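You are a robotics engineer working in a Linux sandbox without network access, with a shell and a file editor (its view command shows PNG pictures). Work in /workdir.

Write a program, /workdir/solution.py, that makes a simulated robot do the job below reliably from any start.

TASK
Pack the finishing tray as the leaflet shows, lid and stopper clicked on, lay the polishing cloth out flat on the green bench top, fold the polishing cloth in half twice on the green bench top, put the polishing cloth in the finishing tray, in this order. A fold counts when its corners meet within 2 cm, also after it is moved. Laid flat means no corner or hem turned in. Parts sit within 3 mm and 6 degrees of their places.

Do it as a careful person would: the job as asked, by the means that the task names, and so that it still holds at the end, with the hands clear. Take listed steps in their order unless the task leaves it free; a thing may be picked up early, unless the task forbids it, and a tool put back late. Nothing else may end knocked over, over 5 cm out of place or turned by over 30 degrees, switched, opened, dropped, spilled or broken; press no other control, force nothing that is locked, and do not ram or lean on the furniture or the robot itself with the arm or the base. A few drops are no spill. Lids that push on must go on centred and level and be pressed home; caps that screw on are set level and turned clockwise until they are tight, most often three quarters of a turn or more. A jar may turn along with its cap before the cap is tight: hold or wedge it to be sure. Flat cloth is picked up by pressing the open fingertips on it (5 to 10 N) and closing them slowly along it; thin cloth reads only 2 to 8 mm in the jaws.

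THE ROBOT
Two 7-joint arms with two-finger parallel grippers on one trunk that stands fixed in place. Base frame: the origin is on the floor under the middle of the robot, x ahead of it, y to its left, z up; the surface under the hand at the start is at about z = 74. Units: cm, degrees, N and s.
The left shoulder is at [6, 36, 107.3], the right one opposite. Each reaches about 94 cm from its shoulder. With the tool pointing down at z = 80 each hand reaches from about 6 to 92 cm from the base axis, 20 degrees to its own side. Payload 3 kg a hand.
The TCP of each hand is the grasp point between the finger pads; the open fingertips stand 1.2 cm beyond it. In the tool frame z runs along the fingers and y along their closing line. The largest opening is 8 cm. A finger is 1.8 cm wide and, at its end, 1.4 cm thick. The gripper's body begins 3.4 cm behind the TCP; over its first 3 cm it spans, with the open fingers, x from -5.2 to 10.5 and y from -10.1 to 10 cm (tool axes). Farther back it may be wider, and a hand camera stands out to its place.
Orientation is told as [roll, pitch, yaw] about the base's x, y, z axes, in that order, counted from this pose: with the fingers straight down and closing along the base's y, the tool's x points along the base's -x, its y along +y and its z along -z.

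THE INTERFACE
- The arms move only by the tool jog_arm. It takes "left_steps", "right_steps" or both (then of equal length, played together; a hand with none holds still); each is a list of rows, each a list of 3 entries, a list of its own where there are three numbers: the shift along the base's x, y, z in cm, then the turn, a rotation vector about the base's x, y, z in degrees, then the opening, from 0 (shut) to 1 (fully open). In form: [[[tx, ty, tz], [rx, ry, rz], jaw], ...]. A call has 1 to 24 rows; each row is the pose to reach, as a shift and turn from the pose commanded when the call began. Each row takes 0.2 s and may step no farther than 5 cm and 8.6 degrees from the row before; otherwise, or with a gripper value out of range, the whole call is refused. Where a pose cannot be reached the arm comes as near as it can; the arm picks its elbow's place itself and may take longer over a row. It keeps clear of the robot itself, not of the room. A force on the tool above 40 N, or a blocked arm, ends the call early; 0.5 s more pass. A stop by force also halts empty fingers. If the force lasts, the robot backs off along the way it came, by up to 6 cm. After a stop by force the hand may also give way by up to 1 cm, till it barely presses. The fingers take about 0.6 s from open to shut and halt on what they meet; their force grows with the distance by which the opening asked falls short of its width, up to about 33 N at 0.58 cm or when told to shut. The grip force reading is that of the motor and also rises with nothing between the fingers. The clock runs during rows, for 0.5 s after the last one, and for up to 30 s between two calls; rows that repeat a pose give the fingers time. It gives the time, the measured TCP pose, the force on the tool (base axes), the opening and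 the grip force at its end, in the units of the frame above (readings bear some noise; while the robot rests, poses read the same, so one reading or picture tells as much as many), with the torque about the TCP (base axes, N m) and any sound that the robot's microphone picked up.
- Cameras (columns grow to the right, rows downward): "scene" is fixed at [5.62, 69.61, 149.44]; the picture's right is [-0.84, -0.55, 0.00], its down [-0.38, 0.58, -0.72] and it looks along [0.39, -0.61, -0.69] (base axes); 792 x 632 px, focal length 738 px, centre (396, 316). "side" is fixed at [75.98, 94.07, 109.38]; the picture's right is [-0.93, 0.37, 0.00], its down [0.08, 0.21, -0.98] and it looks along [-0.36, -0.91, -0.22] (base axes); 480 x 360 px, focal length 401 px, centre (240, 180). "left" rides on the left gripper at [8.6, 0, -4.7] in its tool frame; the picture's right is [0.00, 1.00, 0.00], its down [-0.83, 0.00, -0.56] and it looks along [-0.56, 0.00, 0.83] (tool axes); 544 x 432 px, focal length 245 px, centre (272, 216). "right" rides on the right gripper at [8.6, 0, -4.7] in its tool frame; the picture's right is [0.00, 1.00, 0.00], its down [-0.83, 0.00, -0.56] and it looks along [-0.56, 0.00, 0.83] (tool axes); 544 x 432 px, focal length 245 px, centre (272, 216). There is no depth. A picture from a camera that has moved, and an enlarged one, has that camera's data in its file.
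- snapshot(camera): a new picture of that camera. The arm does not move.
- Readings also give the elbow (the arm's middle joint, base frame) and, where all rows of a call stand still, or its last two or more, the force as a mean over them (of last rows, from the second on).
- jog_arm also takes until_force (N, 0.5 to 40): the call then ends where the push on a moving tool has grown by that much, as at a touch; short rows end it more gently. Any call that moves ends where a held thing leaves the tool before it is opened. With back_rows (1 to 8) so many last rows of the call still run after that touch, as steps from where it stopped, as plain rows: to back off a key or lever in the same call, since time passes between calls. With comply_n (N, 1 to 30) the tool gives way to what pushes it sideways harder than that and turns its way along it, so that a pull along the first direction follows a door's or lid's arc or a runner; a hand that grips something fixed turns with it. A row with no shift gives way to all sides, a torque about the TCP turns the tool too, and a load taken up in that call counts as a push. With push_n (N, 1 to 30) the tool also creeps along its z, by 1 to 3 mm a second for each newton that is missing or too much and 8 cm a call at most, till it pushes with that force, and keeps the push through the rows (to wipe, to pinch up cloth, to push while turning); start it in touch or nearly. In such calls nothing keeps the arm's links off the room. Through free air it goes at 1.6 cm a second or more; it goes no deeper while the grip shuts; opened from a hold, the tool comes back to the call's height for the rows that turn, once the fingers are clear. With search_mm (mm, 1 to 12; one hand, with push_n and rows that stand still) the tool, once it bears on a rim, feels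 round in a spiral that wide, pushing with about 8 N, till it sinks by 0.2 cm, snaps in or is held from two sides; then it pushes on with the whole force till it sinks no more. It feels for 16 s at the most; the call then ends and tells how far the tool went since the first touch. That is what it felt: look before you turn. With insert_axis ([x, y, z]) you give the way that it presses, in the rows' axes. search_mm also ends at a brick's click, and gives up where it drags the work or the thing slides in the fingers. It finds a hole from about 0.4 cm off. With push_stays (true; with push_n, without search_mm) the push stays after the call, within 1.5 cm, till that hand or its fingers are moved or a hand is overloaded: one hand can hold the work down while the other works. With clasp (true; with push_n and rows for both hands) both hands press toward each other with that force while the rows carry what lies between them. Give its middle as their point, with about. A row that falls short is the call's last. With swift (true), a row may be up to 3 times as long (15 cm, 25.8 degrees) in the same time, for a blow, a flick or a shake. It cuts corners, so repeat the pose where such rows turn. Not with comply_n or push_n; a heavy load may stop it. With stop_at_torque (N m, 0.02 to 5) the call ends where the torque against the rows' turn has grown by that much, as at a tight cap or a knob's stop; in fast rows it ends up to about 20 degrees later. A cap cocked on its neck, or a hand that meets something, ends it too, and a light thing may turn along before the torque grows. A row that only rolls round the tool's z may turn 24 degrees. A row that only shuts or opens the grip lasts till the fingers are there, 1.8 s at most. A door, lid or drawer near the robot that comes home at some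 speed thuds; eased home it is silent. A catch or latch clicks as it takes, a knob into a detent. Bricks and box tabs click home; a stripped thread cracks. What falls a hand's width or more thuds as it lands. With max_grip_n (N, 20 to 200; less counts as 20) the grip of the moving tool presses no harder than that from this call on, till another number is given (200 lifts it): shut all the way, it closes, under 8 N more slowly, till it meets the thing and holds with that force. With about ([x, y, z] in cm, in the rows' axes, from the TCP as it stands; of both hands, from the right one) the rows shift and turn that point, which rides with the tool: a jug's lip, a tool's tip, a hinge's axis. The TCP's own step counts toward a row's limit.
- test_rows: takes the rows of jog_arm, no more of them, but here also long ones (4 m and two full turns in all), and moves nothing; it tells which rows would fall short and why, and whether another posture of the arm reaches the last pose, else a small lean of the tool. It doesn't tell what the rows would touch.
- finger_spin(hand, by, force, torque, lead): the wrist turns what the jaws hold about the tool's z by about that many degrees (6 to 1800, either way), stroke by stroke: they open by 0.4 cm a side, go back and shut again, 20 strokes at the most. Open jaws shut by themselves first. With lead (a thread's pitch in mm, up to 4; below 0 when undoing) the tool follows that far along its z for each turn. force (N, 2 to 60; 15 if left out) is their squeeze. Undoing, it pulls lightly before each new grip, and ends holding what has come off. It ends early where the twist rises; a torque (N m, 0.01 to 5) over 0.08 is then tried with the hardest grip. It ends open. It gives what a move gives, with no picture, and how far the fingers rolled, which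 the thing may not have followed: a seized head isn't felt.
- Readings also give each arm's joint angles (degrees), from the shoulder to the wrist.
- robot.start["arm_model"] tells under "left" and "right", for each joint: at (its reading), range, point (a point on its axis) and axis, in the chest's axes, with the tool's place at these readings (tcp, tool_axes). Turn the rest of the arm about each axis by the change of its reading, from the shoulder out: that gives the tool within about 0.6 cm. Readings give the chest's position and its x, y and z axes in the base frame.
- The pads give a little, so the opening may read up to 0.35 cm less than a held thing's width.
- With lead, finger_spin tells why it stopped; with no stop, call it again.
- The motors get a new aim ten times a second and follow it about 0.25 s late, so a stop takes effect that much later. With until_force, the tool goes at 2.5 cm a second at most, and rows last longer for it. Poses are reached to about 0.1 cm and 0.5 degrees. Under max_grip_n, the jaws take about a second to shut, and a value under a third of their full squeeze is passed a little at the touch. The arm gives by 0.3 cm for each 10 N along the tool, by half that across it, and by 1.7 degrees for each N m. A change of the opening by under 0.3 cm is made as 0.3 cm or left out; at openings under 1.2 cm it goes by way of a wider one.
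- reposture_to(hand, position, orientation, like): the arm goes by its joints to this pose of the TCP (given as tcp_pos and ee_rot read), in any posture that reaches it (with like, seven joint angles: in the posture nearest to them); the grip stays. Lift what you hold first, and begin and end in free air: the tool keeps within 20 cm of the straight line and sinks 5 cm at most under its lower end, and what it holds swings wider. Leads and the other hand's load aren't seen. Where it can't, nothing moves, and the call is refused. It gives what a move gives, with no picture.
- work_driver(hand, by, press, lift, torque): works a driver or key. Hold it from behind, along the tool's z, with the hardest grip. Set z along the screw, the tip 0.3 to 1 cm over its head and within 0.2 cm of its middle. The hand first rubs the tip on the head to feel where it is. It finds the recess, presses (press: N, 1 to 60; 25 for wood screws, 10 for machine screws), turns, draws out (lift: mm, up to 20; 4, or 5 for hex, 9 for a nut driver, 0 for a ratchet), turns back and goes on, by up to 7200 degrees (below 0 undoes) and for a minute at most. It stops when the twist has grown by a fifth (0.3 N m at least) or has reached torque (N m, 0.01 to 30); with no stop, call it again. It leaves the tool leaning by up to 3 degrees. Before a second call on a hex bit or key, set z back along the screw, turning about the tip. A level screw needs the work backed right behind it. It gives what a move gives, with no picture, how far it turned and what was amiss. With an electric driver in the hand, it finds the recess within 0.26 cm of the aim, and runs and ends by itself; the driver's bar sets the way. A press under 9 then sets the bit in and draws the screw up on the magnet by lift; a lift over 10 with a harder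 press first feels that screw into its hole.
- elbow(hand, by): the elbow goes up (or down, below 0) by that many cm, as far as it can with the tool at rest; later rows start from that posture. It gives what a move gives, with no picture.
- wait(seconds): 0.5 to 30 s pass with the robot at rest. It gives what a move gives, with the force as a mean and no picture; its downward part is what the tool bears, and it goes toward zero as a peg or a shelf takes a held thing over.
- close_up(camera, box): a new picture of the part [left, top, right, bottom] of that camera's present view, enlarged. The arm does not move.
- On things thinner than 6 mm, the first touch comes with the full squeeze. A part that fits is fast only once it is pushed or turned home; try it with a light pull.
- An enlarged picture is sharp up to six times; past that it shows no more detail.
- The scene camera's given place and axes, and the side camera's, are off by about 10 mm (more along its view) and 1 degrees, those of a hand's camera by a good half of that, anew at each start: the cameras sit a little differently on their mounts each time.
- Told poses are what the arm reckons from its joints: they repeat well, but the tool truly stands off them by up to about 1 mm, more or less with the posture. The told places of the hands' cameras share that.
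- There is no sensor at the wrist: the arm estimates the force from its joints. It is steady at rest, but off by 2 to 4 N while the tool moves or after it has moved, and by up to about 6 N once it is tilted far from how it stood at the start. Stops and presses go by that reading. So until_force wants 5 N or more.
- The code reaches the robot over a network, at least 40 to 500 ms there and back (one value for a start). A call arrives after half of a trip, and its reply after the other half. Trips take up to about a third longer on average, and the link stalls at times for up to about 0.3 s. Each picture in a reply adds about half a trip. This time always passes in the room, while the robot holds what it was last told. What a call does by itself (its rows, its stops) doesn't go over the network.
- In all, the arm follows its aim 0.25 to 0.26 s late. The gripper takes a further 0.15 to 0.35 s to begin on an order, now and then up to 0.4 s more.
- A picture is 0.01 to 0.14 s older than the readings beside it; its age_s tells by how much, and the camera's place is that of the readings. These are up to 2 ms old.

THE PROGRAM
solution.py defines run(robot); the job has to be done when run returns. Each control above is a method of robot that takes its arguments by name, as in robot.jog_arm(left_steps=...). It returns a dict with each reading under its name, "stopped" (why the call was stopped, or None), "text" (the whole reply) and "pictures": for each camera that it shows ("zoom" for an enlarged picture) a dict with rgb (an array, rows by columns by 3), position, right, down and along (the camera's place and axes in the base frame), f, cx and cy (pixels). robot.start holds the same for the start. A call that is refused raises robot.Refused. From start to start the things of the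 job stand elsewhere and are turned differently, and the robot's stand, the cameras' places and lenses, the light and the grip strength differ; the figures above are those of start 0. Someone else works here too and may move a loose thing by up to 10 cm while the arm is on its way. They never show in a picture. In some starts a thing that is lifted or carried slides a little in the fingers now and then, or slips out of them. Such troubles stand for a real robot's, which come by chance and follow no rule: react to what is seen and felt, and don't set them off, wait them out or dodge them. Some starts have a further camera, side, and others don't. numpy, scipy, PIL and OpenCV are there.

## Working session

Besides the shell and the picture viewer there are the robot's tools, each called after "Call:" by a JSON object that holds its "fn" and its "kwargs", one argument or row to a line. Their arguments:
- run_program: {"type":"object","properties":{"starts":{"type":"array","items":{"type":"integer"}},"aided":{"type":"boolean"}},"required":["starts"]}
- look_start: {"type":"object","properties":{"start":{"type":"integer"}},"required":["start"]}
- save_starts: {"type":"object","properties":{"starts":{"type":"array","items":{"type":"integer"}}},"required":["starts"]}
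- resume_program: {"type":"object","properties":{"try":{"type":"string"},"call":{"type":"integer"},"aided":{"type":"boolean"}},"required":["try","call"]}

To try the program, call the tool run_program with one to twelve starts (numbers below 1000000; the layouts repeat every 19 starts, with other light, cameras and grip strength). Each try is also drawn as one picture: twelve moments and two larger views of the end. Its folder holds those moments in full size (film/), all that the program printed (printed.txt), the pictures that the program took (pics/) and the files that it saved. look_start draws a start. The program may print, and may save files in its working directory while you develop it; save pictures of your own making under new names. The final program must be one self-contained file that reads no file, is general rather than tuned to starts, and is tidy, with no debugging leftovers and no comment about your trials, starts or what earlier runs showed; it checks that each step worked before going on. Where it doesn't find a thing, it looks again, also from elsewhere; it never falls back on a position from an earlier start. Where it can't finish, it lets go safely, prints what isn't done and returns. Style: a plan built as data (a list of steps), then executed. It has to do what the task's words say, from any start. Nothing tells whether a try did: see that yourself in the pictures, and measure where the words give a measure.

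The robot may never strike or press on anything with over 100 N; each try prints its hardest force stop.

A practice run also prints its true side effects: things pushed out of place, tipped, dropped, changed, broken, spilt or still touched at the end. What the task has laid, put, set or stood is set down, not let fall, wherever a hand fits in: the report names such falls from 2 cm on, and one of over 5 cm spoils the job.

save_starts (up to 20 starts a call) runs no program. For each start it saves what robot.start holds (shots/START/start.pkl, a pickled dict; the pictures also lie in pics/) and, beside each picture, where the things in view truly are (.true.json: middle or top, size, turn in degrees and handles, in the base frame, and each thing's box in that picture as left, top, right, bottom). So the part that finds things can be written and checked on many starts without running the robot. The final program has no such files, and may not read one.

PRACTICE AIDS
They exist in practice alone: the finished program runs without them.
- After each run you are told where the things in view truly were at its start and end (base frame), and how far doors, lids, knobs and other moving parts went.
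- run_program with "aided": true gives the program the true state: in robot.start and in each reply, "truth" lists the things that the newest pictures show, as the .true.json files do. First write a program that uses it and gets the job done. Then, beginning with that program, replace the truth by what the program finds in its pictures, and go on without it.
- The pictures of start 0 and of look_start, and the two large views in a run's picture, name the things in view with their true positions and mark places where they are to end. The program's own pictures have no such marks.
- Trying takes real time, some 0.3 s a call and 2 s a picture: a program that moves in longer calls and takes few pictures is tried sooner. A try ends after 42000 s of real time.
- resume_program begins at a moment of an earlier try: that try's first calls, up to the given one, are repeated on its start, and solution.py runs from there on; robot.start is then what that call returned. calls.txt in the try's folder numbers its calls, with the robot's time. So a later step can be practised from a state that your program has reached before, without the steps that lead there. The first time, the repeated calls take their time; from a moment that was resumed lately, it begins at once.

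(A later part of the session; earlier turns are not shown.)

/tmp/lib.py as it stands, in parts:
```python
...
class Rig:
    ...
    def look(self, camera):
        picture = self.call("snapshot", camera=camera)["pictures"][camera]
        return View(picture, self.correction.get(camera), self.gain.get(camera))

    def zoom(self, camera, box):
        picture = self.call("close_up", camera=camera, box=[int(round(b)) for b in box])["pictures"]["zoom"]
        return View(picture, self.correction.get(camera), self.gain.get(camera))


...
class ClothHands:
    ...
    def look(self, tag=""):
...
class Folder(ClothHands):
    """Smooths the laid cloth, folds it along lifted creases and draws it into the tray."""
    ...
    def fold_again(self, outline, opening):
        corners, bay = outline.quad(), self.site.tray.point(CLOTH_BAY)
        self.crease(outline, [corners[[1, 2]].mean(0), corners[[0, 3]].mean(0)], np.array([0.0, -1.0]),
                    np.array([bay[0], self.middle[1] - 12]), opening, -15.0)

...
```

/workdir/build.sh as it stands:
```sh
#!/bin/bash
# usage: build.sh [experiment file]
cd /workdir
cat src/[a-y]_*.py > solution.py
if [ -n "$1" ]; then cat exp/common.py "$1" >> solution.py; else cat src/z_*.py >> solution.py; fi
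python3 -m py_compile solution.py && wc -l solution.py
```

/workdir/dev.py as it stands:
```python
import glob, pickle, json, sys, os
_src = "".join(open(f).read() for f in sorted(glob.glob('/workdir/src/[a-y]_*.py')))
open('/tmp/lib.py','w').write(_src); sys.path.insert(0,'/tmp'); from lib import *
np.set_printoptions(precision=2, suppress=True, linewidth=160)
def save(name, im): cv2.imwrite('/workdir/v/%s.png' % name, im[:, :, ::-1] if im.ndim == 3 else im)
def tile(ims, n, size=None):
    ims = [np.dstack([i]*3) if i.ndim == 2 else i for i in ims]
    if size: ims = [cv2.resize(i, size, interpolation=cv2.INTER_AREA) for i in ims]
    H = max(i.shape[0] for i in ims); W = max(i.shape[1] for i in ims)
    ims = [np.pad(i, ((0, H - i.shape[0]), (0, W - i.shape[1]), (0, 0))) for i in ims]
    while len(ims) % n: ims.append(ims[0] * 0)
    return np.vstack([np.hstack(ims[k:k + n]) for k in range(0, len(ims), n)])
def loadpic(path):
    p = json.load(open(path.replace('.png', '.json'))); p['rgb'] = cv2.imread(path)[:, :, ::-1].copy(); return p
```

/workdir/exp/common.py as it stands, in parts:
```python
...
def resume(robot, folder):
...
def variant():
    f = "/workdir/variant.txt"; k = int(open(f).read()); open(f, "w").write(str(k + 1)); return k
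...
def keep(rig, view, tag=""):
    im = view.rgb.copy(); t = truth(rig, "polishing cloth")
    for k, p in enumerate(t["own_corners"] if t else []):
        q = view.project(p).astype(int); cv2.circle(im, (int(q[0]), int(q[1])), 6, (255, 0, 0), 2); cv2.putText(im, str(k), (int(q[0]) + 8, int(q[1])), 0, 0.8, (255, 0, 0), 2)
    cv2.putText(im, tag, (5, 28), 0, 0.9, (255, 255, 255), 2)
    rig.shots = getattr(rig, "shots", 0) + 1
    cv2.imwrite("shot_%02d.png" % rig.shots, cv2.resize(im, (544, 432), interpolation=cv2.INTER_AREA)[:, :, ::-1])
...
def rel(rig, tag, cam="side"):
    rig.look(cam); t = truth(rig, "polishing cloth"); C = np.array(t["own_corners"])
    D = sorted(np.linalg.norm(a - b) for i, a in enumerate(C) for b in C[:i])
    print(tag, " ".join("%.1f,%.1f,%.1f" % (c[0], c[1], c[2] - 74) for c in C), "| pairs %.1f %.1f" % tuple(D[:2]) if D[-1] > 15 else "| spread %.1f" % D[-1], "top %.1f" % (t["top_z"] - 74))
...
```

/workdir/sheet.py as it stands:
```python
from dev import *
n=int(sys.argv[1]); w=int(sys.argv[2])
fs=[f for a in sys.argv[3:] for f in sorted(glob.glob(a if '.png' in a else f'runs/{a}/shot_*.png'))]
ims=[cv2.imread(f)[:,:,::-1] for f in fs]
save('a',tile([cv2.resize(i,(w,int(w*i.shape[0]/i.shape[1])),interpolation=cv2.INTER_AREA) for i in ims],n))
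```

View /workdir/v/a.png

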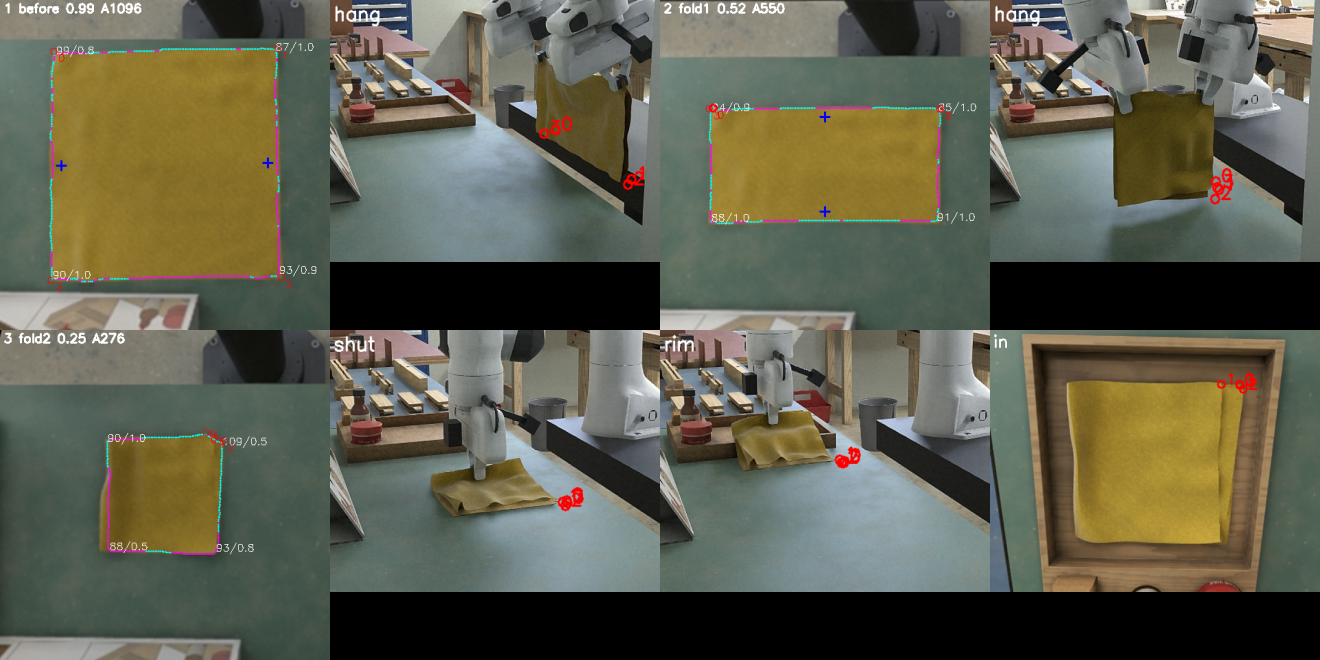

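```bash
cd /workdir; echo 0 > variant.txt; cat > exp/c14.py <<'EOF'
def run(robot):
    k = variant(); w2 = [4.3, 5.6, 8.0][k]
    rig, site = resume(robot, "006_start0")
    ch = Folder(site); ch.where = np.array([45., 0])
    o = ch.look("fold1")
    ch.fold_again(o, w2)
    keep(rig, rig.zoom("side", [150, 170, 290, 282]), "w%s" % w2)
    rel(rig, "fold2 #%d" % rig.n)
EOF
./build.sh exp/c14.py
```

```text
1544 solution.py
```

Call:
{"fn": "resume_program", "kwargs": {
  "try": "034_start0",
  "call": 349,
  "aided": true
}}

```text
start 0: the program ran to its end; ended at 673 s after 27 calls; force stops 0; side effects: none; picture: runs/035_start0/film.png
truly, at the start (base frame, cm): wax tin middle [37.1, 35.8, 76.0], turned -122.0 degrees; teak oil bottle middle [62.5, 32.5, 78.1], turned 125.0 degrees; cork rubbing block middle [49.5, 9.6, 75.8], turned -16.0 degrees; wax tin lid middle [39.0, 20.8, 74.6], turned 173.0 degrees; bottle stopper middle [46.8, 15.8, 75.2], turned 102.0 degrees; polishing cloth middle [69.9, 19.3, 75.8], its own corners [[64.9, 27.5, 74.2], [57.7, 20.6, 74.1], [79.7, 15.6, 74.1], [72.0, 25.3, 74.1]], 27% lying open; green bench top top [58.5, -10.0, 74.0], turned -90.0 degrees; finishing tray top [43.5, -43.0, 74.6], turned -90.0 degrees; leaflet middle [74.0, -16.7, 87.3], turned -91.0 degrees; finishing tray middle [47.0, -43.0, 75.4], turned -90.0 degrees
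truly, at the end (base frame, cm): wax tin middle [58.2, -36.0, 77.2], turned -143.0 degrees; teak oil bottle middle [58.2, -43.7, 79.3], turned 150.0 degrees; cork rubbing block middle [58.0, -51.2, 77.0], turned 88.0 degrees; wax tin lid middle [58.2, -36.0, 79.1], turned 152.0 degrees; bottle stopper middle [58.2, -43.7, 83.5], turned -1.0 degrees; polishing cloth middle [43.2, -5.8, 74.4], its own corners [[33.8, -1.2, 74.1], [35.4, 2.7, 74.1], [35.0, 2.6, 74.1], [36.0, 2.7, 74.1]], 26% lying open; green bench top top [58.5, -10.0, 74.0], turned -90.0 degrees; finishing tray top [43.5, -43.1, 74.6], turned -91.0 degrees; leaflet middle [74.0, -16.7, 87.3], turned -91.0 degrees; finishing tray middle [47.0, -43.2, 75.4], turned -91.0 degrees
held [0.28, 0.24] 34.9,-14.0,0.3 34.9,14.3,0.2 34.9,14.4,0.1 34.9,-14.5,0.1 | pairs 0.1 0.5 top 4.7
hang 35.0,11.3,3.5 34.7,18.0,3.2 34.6,15.1,2.2 35.4,13.8,1.5 | spread 6.7 top 18.4
end 33.8,-1.0,0.1 35.4,3.0,0.1 35.0,2.9,0.1 36.0,2.9,0.1 | spread 4.5 top 2.7
fold2 #26 33.8,-1.2,0.1 35.4,2.7,0.1 35.0,2.6,0.1 36.0,2.7,0.1 | spread 4.5 top 2.3
```

Call:
{"fn": "resume_program", "kwargs": {
  "try": "034_start0",
  "call": 349,
  "aided": true
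}}

```text
start 0: the program ran to its end; ended at 672 s after 27 calls; force stops 0; side effects: none; picture: runs/036_start0/film.png
truly, at the start (base frame, cm): wax tin middle [37.1, 35.8, 76.0], turned -122.0 degrees; teak oil bottle middle [62.5, 32.5, 78.1], turned 125.0 degrees; cork rubbing block middle [49.5, 9.6, 75.8], turned -16.0 degrees; wax tin lid middle [39.0, 20.8, 74.6], turned 173.0 degrees; bottle stopper middle [46.8, 15.8, 75.2], turned 102.0 degrees; polishing cloth middle [69.9, 19.3, 75.8], its own corners [[64.9, 27.5, 74.2], [57.7, 20.6, 74.1], [79.7, 15.6, 74.1], [72.0, 25.3, 74.1]], 27% lying open; green bench top top [58.5, -10.0, 74.0], turned -90.0 degrees; finishing tray top [43.5, -43.0, 74.6], turned -90.0 degrees; leaflet middle [74.0, -16.7, 87.3], turned -91.0 degrees; finishing tray middle [47.0, -43.0, 75.4], turned -90.0 degrees
truly, at the end (base frame, cm): wax tin middle [58.2, -36.0, 77.2], turned -143.0 degrees; teak oil bottle middle [58.2, -43.7, 79.3], turned 150.0 degrees; cork rubbing block middle [58.0, -51.2, 77.0], turned 88.0 degrees; wax tin lid middle [58.2, -36.0, 79.1], turned 152.0 degrees; bottle stopper middle [58.2, -43.7, 83.5], turned -1.0 degrees; polishing cloth middle [43.3, -5.4, 74.3], its own corners [[35.3, 1.4, 74.1], [35.5, 2.9, 74.2], [35.3, 2.9, 74.1], [35.6, 2.7, 74.1]], 26% lying open; green bench top top [58.5, -10.0, 74.0], turned -90.0 degrees; finishing tray top [43.5, -43.1, 74.6], turned -91.0 degrees; leaflet middle [74.0, -16.7, 87.3], turned -91.0 degrees; finishing tray middle [47.0, -43.2, 75.4], turned -91.0 degrees
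held [0.48, 0.48] 34.8,-13.7,0.4 35.1,14.4,0.2 35.1,14.6,0.1 34.8,-14.2,0.1 | pairs 0.2 0.6 top 4.6
hang 35.6,13.1,1.3 35.5,15.5,1.1 35.2,14.8,0.6 35.5,13.9,0.7 | spread 2.4 top 17.5
end 35.3,1.8,0.1 35.5,3.2,0.2 35.3,3.3,0.1 35.6,3.1,0.1 | spread 1.5 top 2.5
fold2 #26 35.3,1.4,0.1 35.5,2.9,0.2 35.3,2.9,0.1 35.6,2.7,0.1 | spread 1.5 top 1.6
```

Call:
{"fn": "resume_program", "kwargs": {
  "try": "034_start0",
  "call": 349,
  "aided": true
}}

```text
start 0: the program ran to its end; ended at 670 s after 27 calls; force stops 0; side effects: none; picture: runs/037_start0/film.png
truly, at the start (base frame, cm): wax tin middle [37.1, 35.8, 76.0], turned -122.0 degrees; teak oil bottle middle [62.5, 32.5, 78.1], turned 125.0 degrees; cork rubbing block middle [49.5, 9.6, 75.8], turned -16.0 degrees; wax tin lid middle [39.0, 20.8, 74.6], turned 173.0 degrees; bottle stopper middle [46.8, 15.8, 75.2], turned 102.0 degrees; polishing cloth middle [69.9, 19.3, 75.8], its own corners [[64.9, 27.5, 74.2], [57.7, 20.6, 74.1], [79.7, 15.6, 74.1], [72.0, 25.3, 74.1]], 27% lying open; green bench top top [58.5, -10.0, 74.0], turned -90.0 degrees; finishing tray top [43.5, -43.0, 74.6], turned -90.0 degrees; leaflet middle [74.0, -16.7, 87.3], turned -91.0 degrees; finishing tray middle [47.0, -43.0, 75.4], turned -90.0 degrees
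truly, at the end (base frame, cm): wax tin middle [58.2, -36.0, 77.2], turned -143.0 degrees; teak oil bottle middle [58.2, -43.7, 79.3], turned 150.0 degrees; cork rubbing block middle [58.0, -51.2, 77.0], turned 88.0 degrees; wax tin lid middle [58.2, -36.0, 79.1], turned 152.0 degrees; bottle stopper middle [58.2, -43.7, 83.5], turned -1.0 degrees; polishing cloth middle [43.1, -7.1, 74.4], its own corners [[34.7, -1.2, 74.1], [35.2, 0.8, 74.3], [34.9, 1.1, 74.1], [35.3, 0.8, 74.1]], 26% lying open; green bench top top [58.5, -10.0, 74.0], turned -90.0 degrees; finishing tray top [43.5, -43.1, 74.6], turned -91.0 degrees; leaflet middle [74.0, -16.7, 87.3], turned -91.0 degrees; finishing tray middle [47.0, -43.2, 75.4], turned -91.0 degrees
held [0.28, 0.28] 35.4,-12.4,0.3 35.2,12.6,0.2 35.1,12.8,0.1 35.5,-12.7,0.1 | pairs 0.2 0.4 top 6.2
hang 35.3,13.8,2.2 35.1,15.8,2.7 35.4,15.2,1.3 35.4,14.5,1.3 | spread 2.1 top 18.1
end 34.7,-1.0,0.1 35.1,1.0,0.2 34.8,1.2,0.1 35.3,0.8,0.1 | spread 2.2 top 4.1
fold2 #26 34.7,-1.2,0.1 35.2,0.8,0.3 34.9,1.1,0.1 35.3,0.8,0.1 | spread 2.3 top 2.4
```

```bash
cd /workdir; python3 sheet.py 3 400 'runs/03[567]_start0/shot_02.png' 'runs/03[567]_start0/shot_03.png'
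```

```text
(no output)
```

View /workdir/v/a.png

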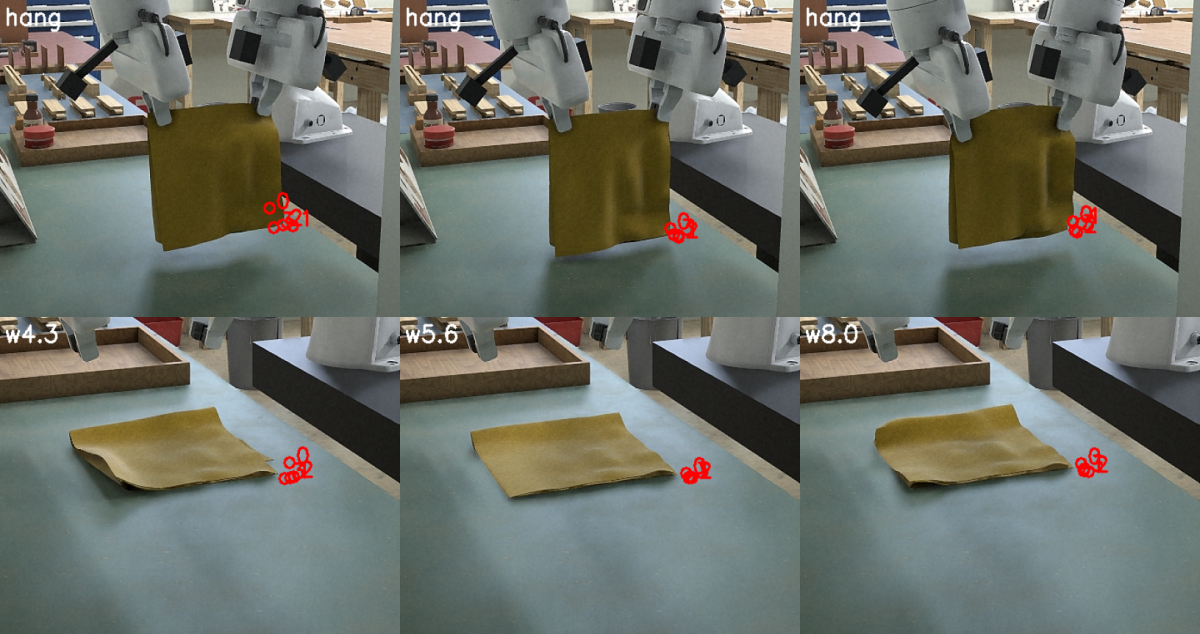

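```bash
cd /workdir && ls && wc -l src/* exp/common.py && cat src/a_head.py src/b_rig.py
```

```text
__pycache__
build.sh
crop.py
dev.py
exp
last.sh
lg.sh
pics
runs
sheet.py
shots
solution.py
src
start0
t1.py
t2.py
t3.py
t4.py
t5.py
v
variant.txt
   62 src/a_head.py
  183 src/b_rig.py
  101 src/c_see.py
  210 src/d_parts.py
  186 src/e_bench.py
  245 src/f_pack.py
   85 src/g_sheet.py
  235 src/h_cloth.py
   79 src/i_fold.py
  150 exp/common.py
 1536 total
from dataclasses import dataclass

import numpy as np
import cv2
from scipy import ndimage, optimize
from scipy.spatial.transform import Rotation, Slerp

HANDS = ("left", "right")
SIDE = {"left": 1.0, "right": -1.0}
OTHER = {"left": "right", "right": "left"}
SHOULDER = {"left": np.array([6.0, 36.0, 107.3]), "right": np.array([6.0, -36.0, 107.3])}
BENCH_Z = 74.0
BENCH_TINT = np.array([0.82, 1.0, 0.87])
TIP = 1.2
FULL_OPEN = 8.0
TOOL_DOWN = np.diag([-1.0, 1.0, -1.0])
CAMERA_IN_TOOL = np.array([8.6, 0.0, -4.7])
CAMERA_AXES = np.array([[0.0, -0.827, -0.562], [1.0, 0.0, 0.0], [0.0, -0.562, 0.827]])
UP = np.array([0.0, 0.0, 1.0])


class Trouble(Exception):
    """A step could not be carried out."""


class Slipped(Trouble):
    """What the hand held has left the fingers."""


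def unit(v):
    v = np.asarray(v, float)
    return v / max(np.linalg.norm(v), 1e-9)


def at(xy, z):
    return np.array([xy[0], xy[1], z], float)


def heading(deg):
    return np.array([np.cos(np.radians(deg)), np.sin(np.radians(deg))])


def bearing(v):
    return np.degrees(np.arctan2(v[1], v[0]))


def across(v):
    """The level vector turned a quarter turn to the left."""
    return np.stack([-v[..., 1], v[..., 0]], -1)


def wrap(deg, period=360.0):
    return (deg + period / 2) % period - period / 2


def turn(axis, deg):
    return Rotation.from_rotvec(unit(axis) * np.radians(deg)).as_matrix()


def tool(yaw=0.0, pitch=0.0, roll=0.0):
    """Tool axes; a positive pitch swings the fingers toward the camera's side."""
    return Rotation.from_euler("xyz", [roll, pitch, yaw], degrees=True).as_matrix() @ TOOL_DOWN


# ---------------------------------------------------------------- cameras

class View:
    """A picture together with the place and axes of the camera that took it."""

    def __init__(self, picture, correction=None, gain=None):
        self.rgb = np.clip(picture["rgb"] * (1.0 if gain is None else gain), 0, 255).astype(np.uint8)
        self.f = float(picture["f"])
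        self.centre = np.array([picture["cx"], picture["cy"]], float) - 0.5
        self.told_pos = np.array(picture["position"], float)
        told = np.column_stack([picture["right"], picture["down"], picture["along"]])
        self.told_axes = Rotation.from_matrix(told).as_matrix()
        self.correct(np.zeros(6) if correction is None else correction)

    def correct(self, correction):
        self.pos = self.told_pos + self.told_axes @ correction[:3]
        self.axes = self.told_axes @ Rotation.from_rotvec(np.radians(correction[3:6])).as_matrix()

    def project(self, points):
        local = (np.asarray(points, float) - self.pos) @ self.axes
        return self.centre + self.f * local[..., :2] / np.maximum(local[..., 2:], 1e-3)

    def rays(self, pixels):
        flat = (np.asarray(pixels, float) - self.centre) / self.f
        return np.concatenate([flat, np.ones(flat.shape[:-1] + (1,))], -1) @ self.axes.T

    def on_plane(self, pixels, z):
        rays = self.rays(pixels)
        return self.pos + rays * ((z - self.pos[2]) / np.minimum(rays[..., 2:], -1e-3))

    def sample(self, image, points, border=0):
        px = np.clip(self.project(points), -1e4, 1e4).astype(np.float32)
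        flat = px.reshape(-1, px.shape[-2], 2)
        out = cv2.remap(image, flat[..., 0], flat[..., 1], cv2.INTER_LINEAR,
                        borderMode=cv2.BORDER_CONSTANT, borderValue=border)
        return out.reshape(px.shape[:-1] + image.shape[2:])


class Grid:
    """A level raster over the bench: rows run along the base's x, columns along its y."""

    def __init__(self, low, high, cell):
        self.low, self.cell = np.array(low, float), cell
        self.shape = tuple(np.ceil((np.array(high) - self.low) / cell).astype(int) + 1)

    def points(self, z):
        return self.world(np.moveaxis(np.indices(self.shape), 0, -1), z)

    def world(self, cells, z=None):
        xy = self.low + self.cell * np.asarray(cells, float)
        return xy if z is None else np.concatenate([xy, np.full(xy.shape[:-1] + (1,), z)], -1)

    def cells(self, xy):
        return (np.asarray(xy, float)[..., :2] - self.low) / self.cell


# ---------------------------------------------------------------- arms

NEAREST, FARTHEST = 22.3, 69.0


def stretch(hand, position, axes):
    """How far the wrist would stand from the shoulder."""
    arm = position - 20.7 * axes[:, 2] - SHOULDER[hand]
    along = arm @ axes[:, 2]
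    return np.hypot(np.linalg.norm(arm - along * axes[:, 2]) - 8.8, along)


def yaw_of(hand, axes):
    """The tool's yaw, counted the way round that this hand's last joint can take."""
    return wrap(bearing(axes[:, 1]) - 90 + 50 * SIDE[hand]) - 50 * SIDE[hand]


def twist(hand, position, axes):
    """The last joint's turn from the arm's plane; positive toward its nearer stop."""
    return SIDE[hand] * (yaw_of(hand, axes) - bearing(position - SHOULDER[hand]))


def reachable(hand, position, axes):
    """Whether the hand can take this pose and rise straight up from it."""
    nearest = min(stretch(hand, position + UP * rise, axes) for rise in (0, 6, 12, 18))
    return (nearest > NEAREST + 0.5 and stretch(hand, position, axes) < FARTHEST
            and -185 < twist(hand, position, axes) < 108)


def keep_off(hand, position, axes):
    """The position, moved away from the shoulder if the elbow could not fold that far."""
    while stretch(hand, position, axes) < NEAREST:
        position = position + 0.2 * unit(at(position - 20.7 * axes[:, 2] - SHOULDER[hand], 0))
    return position


class Rig:
    """The two arms and their cameras, driven by poses in the base frame."""

    def __init__(self, robot):
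        self.robot = robot
        self.state = dict(robot.start)
        self.jaw = {h: min(1.0, self.width(h) / FULL_OPEN) for h in HANDS}
        pictures = robot.start["pictures"] or {h: robot.snapshot(camera=h)["pictures"][h] for h in HANDS}
        self.robot_lens = {h: {"f": pictures[h]["f"], "centre": np.array([pictures[h]["cx"], pictures[h]["cy"]])}
                           for h in HANDS}
        self.correction = {}
        self.gain = {}

    def call(self, name, **arguments):
        reply = getattr(self.robot, name)(**arguments)
        if "left_tcp_pos" in reply:
            self.state = reply
        return reply

    def pos(self, hand):
        return np.array(self.state[hand + "_tcp_pos"], float)

    def axes(self, hand):
        roll, pitch, yaw = self.state[hand + "_ee_rot"]
        return tool(yaw, pitch, roll)

    def width(self, hand):
        return self.state[hand + "_grip_width"]

    def force(self, hand):
        return np.array(self.state[hand + "_wrist_force"], float)

    def rows(self, paths, step, swing):
        """Rows for {hand: [(position, axes, opening), ...]}; None keeps a part of the pose."""
        now = {h: (self.pos(h), self.axes(h), self.jaw[h]) for h in paths}
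        origin = dict(now)
        rows = {h: [] for h in paths}
        for leg in zip(*paths.values()):
            goal = {h: tuple(old if new is None else new for old, new in zip(now[h], pose))
                    for h, pose in zip(paths, leg)}
            spin = {h: Rotation.from_matrix(goal[h][1] @ now[h][1].T).as_rotvec() for h in paths}
            count = max(max(np.linalg.norm(goal[h][0] - now[h][0]) / step,
                            np.degrees(np.linalg.norm(spin[h])) / swing) for h in paths)
            count = max(1, int(np.ceil(count - 1e-6)))
            for h in paths:
                for share in np.arange(1, count + 1) / count:
                    axes = Rotation.from_rotvec(share * spin[h]).as_matrix() @ now[h][1]
                    rows[h].append((keep_off(h, now[h][0] + share * (goal[h][0] - now[h][0]), axes), axes,
                                    now[h][2] + share * (goal[h][2] - now[h][2])))
            now = goal
        return origin, rows

    def follow(self, paths, step=4.0, swing=8.0, **options):
        """Move the hands together through their waypoints; ends early where a call is stopped."""
        origin, rows = self.rows(paths, step, swing)
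        total = len(next(iter(rows.values())))
        size = int(np.ceil(total / np.ceil(total / 21)))
        for first in range(0, total, size):
            steps = {}
            for h in paths:
                chunk = rows[h][first:first + size]
                steps[h + "_steps"] = [
                    [(p - origin[h][0]).tolist(),
                     Rotation.from_matrix(axes @ origin[h][1].T).as_rotvec(degrees=True).tolist(),
                     float(np.clip(jaw, 0, 1))] for p, axes, jaw in chunk]
                origin[h] = chunk[-1]
                self.jaw[h] = chunk[-1][2]
            reply = self.call("jog_arm", **steps, **options)
            if reply["stopped"]:
                break
        return reply

    def move(self, hand, position=None, axes=None, jaw=None, **options):
        return self.follow({hand: [(position, axes, jaw)]}, **options)

    def raise_elbows(self):
        """Bring back an elbow that has swung in toward the other arm."""
        for h in HANDS:
            wrist = self.pos(h) - 20.7 * self.axes(h)[:, 2] - SHOULDER[h]
            if SIDE[h] * (self.state[h + "_elbow"] - SHOULDER[h])[:2] @ across(unit(wrist[:2])) < -6:
                self.call("elbow", hand=h, by=20)

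    def look(self, camera):
        picture = self.call("snapshot", camera=camera)["pictures"][camera]
        return View(picture, self.correction.get(camera), self.gain.get(camera))

    def zoom(self, camera, box):
        picture = self.call("close_up", camera=camera, box=[int(round(b)) for b in box])["pictures"]["zoom"]
        return View(picture, self.correction.get(camera), self.gain.get(camera))
```

```bash
cd /workdir && cat src/c_see.py src/d_parts.py
```

```text
# ---------------------------------------------------------------- colours and calibration

def hsv(rgb, blur=0.8):
    """Hue in degrees, saturation and value from 0 to 1."""
    smooth = cv2.GaussianBlur(rgb.astype(np.float32) / 255, (0, 0), blur)
    return np.moveaxis(cv2.cvtColor(smooth, cv2.COLOR_RGB2HSV), -1, 0)


def is_bench(rgb):
    hue, sat, val = hsv(rgb, 2.0)
    return (hue > 75) & (hue < 190) & (sat > 0.1) & (val > 0.08)


def white_balance(views):
    """Channel gains that give the bench top its own green."""
    seen = np.median(np.concatenate([v.rgb[is_bench(v.rgb)] for v in views]), 0)
    return BENCH_TINT * seen[1] / seen


def colours(view):
    """Masks of the colours that the things of the job have."""
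    hue, sat, val = hsv(view.rgb)
    green = (hue > 85) & (hue < 185) & (sat > 0.11) & (val > 0.05)
    level = np.median(val[green]) if green.any() else 0.3
    hue = wrap(hue)
    return {
        "green": green,
        "yellow": (hue > 39) & (hue < 66) & (sat > 0.4),
        "red": (hue > -20) & (hue < 11) & (sat > 0.42),
        "brown": (hue > 8) & (hue < 27) & (sat > 0.45) & (val < 1.5 * level),
        "tan": (hue > 22) & (hue < 41) & (sat > 0.33) & (sat < 0.72),
        "black": ~green & (sat < 0.33) & (val < 0.85 * level),
        "white": ~green & (sat < 0.22) & (val > 0.95 * level),
    }


def bench_texture(view, grid):
    """The bench's speckle as seen from straight above, and where it is in view."""
    points = grid.points(BENCH_Z)
    seen = cv2.erode(is_bench(view.rgb).astype(np.uint8), np.ones((5, 5), np.uint8))
    seen = view.sample(seen, points) > 0
    grey = np.log(view.sample(view.rgb[..., :2].astype(np.float32).mean(-1), points) + 8)
    weight = seen.astype(np.float32)
    coarse = cv2.GaussianBlur(grey * weight, (0, 0), 8) / (cv2.GaussianBlur(weight, (0, 0), 8) + 1e-4)
    return cv2.GaussianBlur((grey - coarse) * weight, (0, 0), 1.2), seen


def peak(score):
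    """The best place in a score image, to a fraction of a cell."""
    r, c = np.unravel_index(np.argmax(score), score.shape)
    if not (0 < r < score.shape[0] - 1 and 0 < c < score.shape[1] - 1):
        return None
    lines = (score[r - 1:r + 2, c], score[r, c - 1:c + 2])
    return np.array([r, c]) + [0.5 * (a - z) / min(a - 2 * m + z, -1e-9) for a, m, z in lines]


def speckle_matches(views, grid, reach, half=24):
    """Pixel pairs (view, pixel, view, pixel) that show the same spot of the bench."""
    maps = [bench_texture(v, grid) for v in views]
    whole = [cv2.erode(seen.astype(np.uint8), np.ones((2 * half + 1,) * 2, np.uint8)) > 0 for _, seen in maps]
    wide = half + int(reach / grid.cell)
    matches = []
    for i in range(len(views)):
        for j in range(i):
            for r in range(wide, grid.shape[0] - wide, 28):
                for c in range(wide, grid.shape[1] - wide, 28):
                    if not (whole[i][r, c] and whole[j][r, c]):
                        continue
                    score = cv2.matchTemplate(maps[j][0][r - wide:r + wide + 1, c - wide:c + wide + 1],
                                              maps[i][0][r - half:r + half + 1, c - half:c + half + 1],
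                                              cv2.TM_CCOEFF_NORMED)
                    best = peak(score) if score.max() > 0.45 else None
                    if best is not None:
                        spots = grid.world([[r, c], np.array([r, c]) + best - (wide - half)], BENCH_Z)
                        matches.append((i, views[i].project(spots[0]), j, views[j].project(spots[1])))
    return matches


def fit_mount(views, centre):
    """The camera's offset on its mount that makes the views agree, the misfit and the match count."""
    grid = Grid(np.array(centre[:2]) - 20, np.array(centre[:2]) + 20, 0.1)
    correction = np.zeros(6)
    for reach, tolerance in ((3.5, 0.3), (1.0, 0.06), (0.5, 0.04)):
        matches = speckle_matches(views, grid, reach)
        if len(matches) < 20:
            return correction, np.inf, len(matches)
        first, a, second, b = (np.array(column) for column in zip(*matches))

        def misfit(trial):
            gaps = np.zeros((len(matches), 2))
            for k, view in enumerate(views):
                view.correct(trial)
                gaps[first == k] += view.on_plane(a[first == k], BENCH_Z)[:, :2]
                gaps[second == k] -= view.on_plane(b[second == k], BENCH_Z)[:, :2]
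            return np.concatenate([gaps.ravel(), 0.05 * trial])

        correction = optimize.least_squares(misfit, correction, loss="cauchy", f_scale=tolerance).x
        error = np.median(np.abs(misfit(correction)))
    return correction, error, len(matches)


# ---------------------------------------------------------------- the kit's parts

def ring(radius, z, centre=(0.0, 0.0)):
    angles = np.linspace(0, 2 * np.pi, 48, endpoint=False)
    return np.column_stack([centre[0] + radius * np.cos(angles), centre[1] + radius * np.sin(angles),
                            np.full(48, float(z))])


def frame(length, width, z, centre=(0.0, 0.0)):
    return np.array([[centre[0] + a * length / 2, centre[1] + b * width / 2, z]
                     for a, b in ((1, 1), (-1, 1), (-1, -1), (1, -1))], float)


def solid(*loops):
    return np.concatenate(loops)


@dataclass(frozen=True)
class Part:
    """Heights count from the part's foot. Each outline is a point set whose hull shows as an edge."""
    name: str
    height: float
    radius: float
    grip_width: float
    grip_height: float
    outlines: tuple
    patches: tuple
    round: bool = True


TIN = Part("wax tin", 4.0, 2.6, 5.2, 3.9, (ring(2.42, 4.0), solid(ring(2.6, 0), ring(2.6, 4.0))),
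           ((("yellow",), 4.0, 0.0, 2.1, 1.0), (("yellow",), 4.0, 2.9, 3.6, -1.0)))
LID = Part("wax tin lid", 1.3, 2.9, 5.8, 1.45, (solid(ring(2.9, 0), ring(2.9, 1.2)),),
           ((("red",), 1.0, 0.0, 2.6, 1.0), (("red",), 1.0, 3.9, 4.6, -1.0)))
BOTTLE = Part("teak oil bottle", 8.2, 1.85, 3.7, 5.4,
              (ring(0.65, 8.2), ring(1.0, 8.2), solid(ring(1.85, 0), ring(1.85, 5.4))),
              ((("brown",), 6.0, 0.0, 1.2, 0.6), (("brown", "white"), 1.0, 0.0, 1.5, 0.2),
               (("brown", "black"), 7.9, 0.0, 0.8, 0.2), (("brown",), 6.0, 3.4, 4.2, -1.0)))
STOPPER = Part("bottle stopper", 2.4, 1.2, 2.4, 2.3, (solid(ring(1.2, 1.2), ring(1.2, 2.3)),),
               ((("black",), 2.0, 0.0, 1.0, 1.0), (("black",), 2.0, 2.0, 2.8, -1.5)))
BLOCK = Part("cork rubbing block", 3.6, 3.4, 5.6, 3.75,
             (solid(frame(4.0, 5.6, 0), frame(4.0, 5.6, 3.6)),),
             ((("tan",), 3.4, 0.0, 1.9, 0.5), (("tan",), 0.2, 0.0, 1.9, 0.5), (("tan",), 1.8, 4.8, 5.6, -1.0)),
             round=False)
PARTS = (TIN, LID, BOTTLE, STOPPER, BLOCK)

TRAY_SIZE = (30.0, 23.0)
TRAY_HEIGHT = 2.8
BAY_FLOOR = 0.6
POCKET_FLOOR = 1.2
CLOTH_BAY = (-3.5, 0.0)
POCKETS = {TIN.name: (11.1, 7.6), BOTTLE.name: (11.1, -0.2), BLOCK.name: (11.1, -7.6)}
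TRAY_OUTLINES = (frame(*TRAY_SIZE, TRAY_HEIGHT), frame(21.4, 21.4, TRAY_HEIGHT, CLOTH_BAY),
                 ring(2.72, TRAY_HEIGHT, POCKETS[TIN.name]), ring(1.97, TRAY_HEIGHT, POCKETS[BOTTLE.name]),
                 frame(5.8, 4.2, TRAY_HEIGHT, POCKETS[BLOCK.name]))


@dataclass
class Place:
    """Where a thing stands: the middle of its foot and its turn."""
    foot: np.ndarray
    yaw: float = 0.0
    score: float = 0.0

    def point(self, xy, z=0.0):
        return self.foot + turn(UP, self.yaw) @ at(xy, z)


class Edges:
    """Scores how well outlines fall on the edges of a picture."""

    def __init__(self, view, blur):
        self.view = view
        smooth = np.log(cv2.GaussianBlur(view.rgb.astype(np.float32), (0, 0), blur) + 20)
        self.slopes = [cv2.Sobel(smooth, cv2.CV_32F, *order, scale=blur / 8) for order in ((1, 0), (0, 1))]

    def trace(self, outlines, foot, axes, spacing=0.25):
        """Points along the outlines, and the picture's normals at them."""
        points, normals = [], []
        for outline in outlines:
            world = foot + outline @ axes.T
            hull = world[cv2.convexHull(self.view.project(world).astype(np.float32), returnPoints=False).ravel()]
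            hull = np.vstack([hull, hull[:1]])
            run = np.r_[0, np.cumsum(np.linalg.norm(np.diff(hull, axis=0), axis=1))]
            stops = np.arange(spacing / 2, run[-1], spacing)
            along = np.column_stack([np.interp(stops, run, hull[:, k]) for k in range(3)])
            pixels = self.view.project(along)
            tangent = np.roll(pixels, -1, 0) - np.roll(pixels, 1, 0)
            points.append(along)
            normals.append(tangent[:, ::-1] * [1, -1] / (np.linalg.norm(tangent, axis=1, keepdims=True) + 1e-9))
        return np.concatenate(points), np.concatenate(normals)

    def score(self, points, normals):
        gx, gy = (self.view.sample(slope, points) for slope in self.slopes)
        across = gx * normals[:, :1] + gy * normals[:, 1:]
        return np.sqrt(np.linalg.norm(across, axis=-1)).mean(-1)


def fit_outlines(view, outlines, foot, axes, reach, spin=0.0, free=np.eye(3)[:2]):
    """Shift (along the free directions) and spin (about the thing's z) the outlines onto their edges."""
    per_cm = view.f / max((foot - view.pos) @ view.axes[:, 2], 1.0)
    size = max(np.linalg.norm(outline[:, :2], axis=1).max() for outline in outlines)
    cell, turned = reach / 7, 0.0
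    while True:
        edges = Edges(view, max(0.9, 0.6 * cell * per_cm))
        steps = np.stack(np.meshgrid(*[np.arange(-7, 8) * cell] * 2), -1).reshape(-1, 2) @ free
        notch = np.degrees(1.5 * cell / size)
        best = (-1.0,)
        for angle in np.arange(-np.ceil(spin / notch), np.ceil(spin / notch) + 1) * notch:
            points, normals = edges.trace(outlines, foot, axes @ turn(UP, turned + angle))
            scores = edges.score(points + steps[:, None], normals)
            best = max(best, (scores.max(), angle, int(scores.argmax())))
        foot, turned = foot + steps[best[2]], turned + best[1]
        if cell < 0.02:
            return foot, turned, best[0]
        cell, spin = cell / 3.5, min(spin, 1.5 * notch)


def refine(view, outlines, guess, reach, spin=0.0):
    foot, turned, score = fit_outlines(view, outlines, guess.foot, turn(UP, guess.yaw), reach, spin)
    return Place(foot, guess.yaw + turned, score)


def clear_of_fingers(view):
    """The part of a hand camera's picture that the fingers cannot cover."""
    rows = (np.arange(view.rgb.shape[0]) - view.centre[1]) / view.f
    return np.repeat((rows < 0.27)[:, None], view.rgb.shape[1], 1)


def likeness(part, views, grid, base=BENCH_Z):
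    """For each cell, how much the views look as if the part stood there (about 0 to 1)."""
    total, count = np.zeros(grid.shape), np.zeros(grid.shape)
    for view in views:
        masks, score = colours(view), np.zeros(grid.shape)
        seen = np.ones(grid.shape, bool)
        for names, z, inner, outer, weight in part.patches:
            span = np.arange(-np.ceil(outer / grid.cell), np.ceil(outer / grid.cell) + 1) * grid.cell
            radius = np.hypot(*np.meshgrid(span, span))
            kernel = ((radius >= inner) & (radius <= outer)).astype(np.float32)
            points = grid.points(base + z)
            layer = view.sample(np.any([masks[n] for n in names], 0).astype(np.float32), points)
            score += weight * cv2.filter2D(layer, -1, kernel / kernel.sum())
            if weight > 0:
                visible = view.sample(clear_of_fingers(view).astype(np.float32), points)
                seen &= cv2.filter2D(visible, -1, kernel / kernel.sum()) > 0.95
        total += score * seen
        count += seen
    return total / np.maximum(count, 1)


def spot(part, views, grid, allowed, base=BENCH_Z):
    """The part's rough place among the allowed cells, or None."""
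    score = ndimage.gaussian_filter(likeness(part, views, grid, base), 0.25 / grid.cell) * allowed
    cell = np.unravel_index(np.argmax(score), score.shape)
    return Place(grid.world(cell, base), 0.0, score[cell]) if score[cell] > 0.5 else None


def largest(mask):
    labels, count = ndimage.label(mask)
    return labels == 1 + np.argmax(np.bincount(labels.ravel())[1:]) if count else mask


def vote(views, grid, name, z):
    """The share of the views that see this colour at each cell."""
    points = grid.points(z)
    seen = [view.sample(clear_of_fingers(view).astype(np.float32), points) for view in views]
    hits = [view.sample(colours(view)[name].astype(np.float32), points) for view in views]
    return sum(h * s for h, s in zip(hits, seen)) / np.maximum(sum(seen), 0.5)


def find_tray(views, grid):
    wood = vote(views, grid, "tan", BENCH_Z + TRAY_HEIGHT) > 0.4
    disc = np.ones((int(6 / grid.cell),) * 2, bool)
    wood = ndimage.binary_fill_holes(ndimage.binary_closing(wood, np.ones((3, 3))))
    labels, count = ndimage.label(ndimage.binary_opening(wood, disc))
    best = None
    for label in range(1, count + 1):
        centre, size, angle = cv2.minAreaRect(grid.world(np.argwhere(labels == label)).astype(np.float32))
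        if np.abs(np.sort(size)[::-1] - TRAY_SIZE).max() > 4.5:
            continue
        yaw = wrap(angle + (90 if size[1] > size[0] else 0), 180)
        for view in views:
            for flip in (0, 180):
                place = refine(view, TRAY_OUTLINES, Place(at(centre, BENCH_Z), yaw + flip), 2.0, 3.0)
                best = place if best is None or place.score > best.score else best
    return best


def find_bench(views, grid):
    """The lowest and highest x and y of the green top."""
    green = ndimage.binary_opening(vote(views, grid, "green", BENCH_Z) > 0.3, np.ones((5, 5)))
    cells = grid.world(np.argwhere(largest(green)))
    return np.percentile(cells, 0.1, 0), np.percentile(cells, 99.9, 0)


def find_leaflet(views, grid, bench):
    """The two ends of the line on which the leaflet's face stands on the bench."""
    xy = grid.points(BENCH_Z)[..., :2]
    on_bench = np.all((xy > bench[0] + 3) & (xy < bench[1] - 2), -1)
    paper = largest(ndimage.binary_opening((vote(views, grid, "white", BENCH_Z) > 0.5) & on_bench))
    columns = np.flatnonzero(paper.any(0))
    if len(columns) * grid.cell < 20:
        return None
    front = grid.world(np.column_stack([paper.argmax(0)[columns], columns]))
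    line = optimize.least_squares(lambda p: np.polyval(p, front[:, 1]) - front[:, 0],
                                  [0.0, np.median(front[:, 0])], loss="cauchy", f_scale=0.3).x
    ys = front[np.abs(np.polyval(line, front[:, 1]) - front[:, 0]) < 1.0, 1]
    return np.array([[np.polyval(line, y), y] for y in (ys.min(), ys.max())])
```

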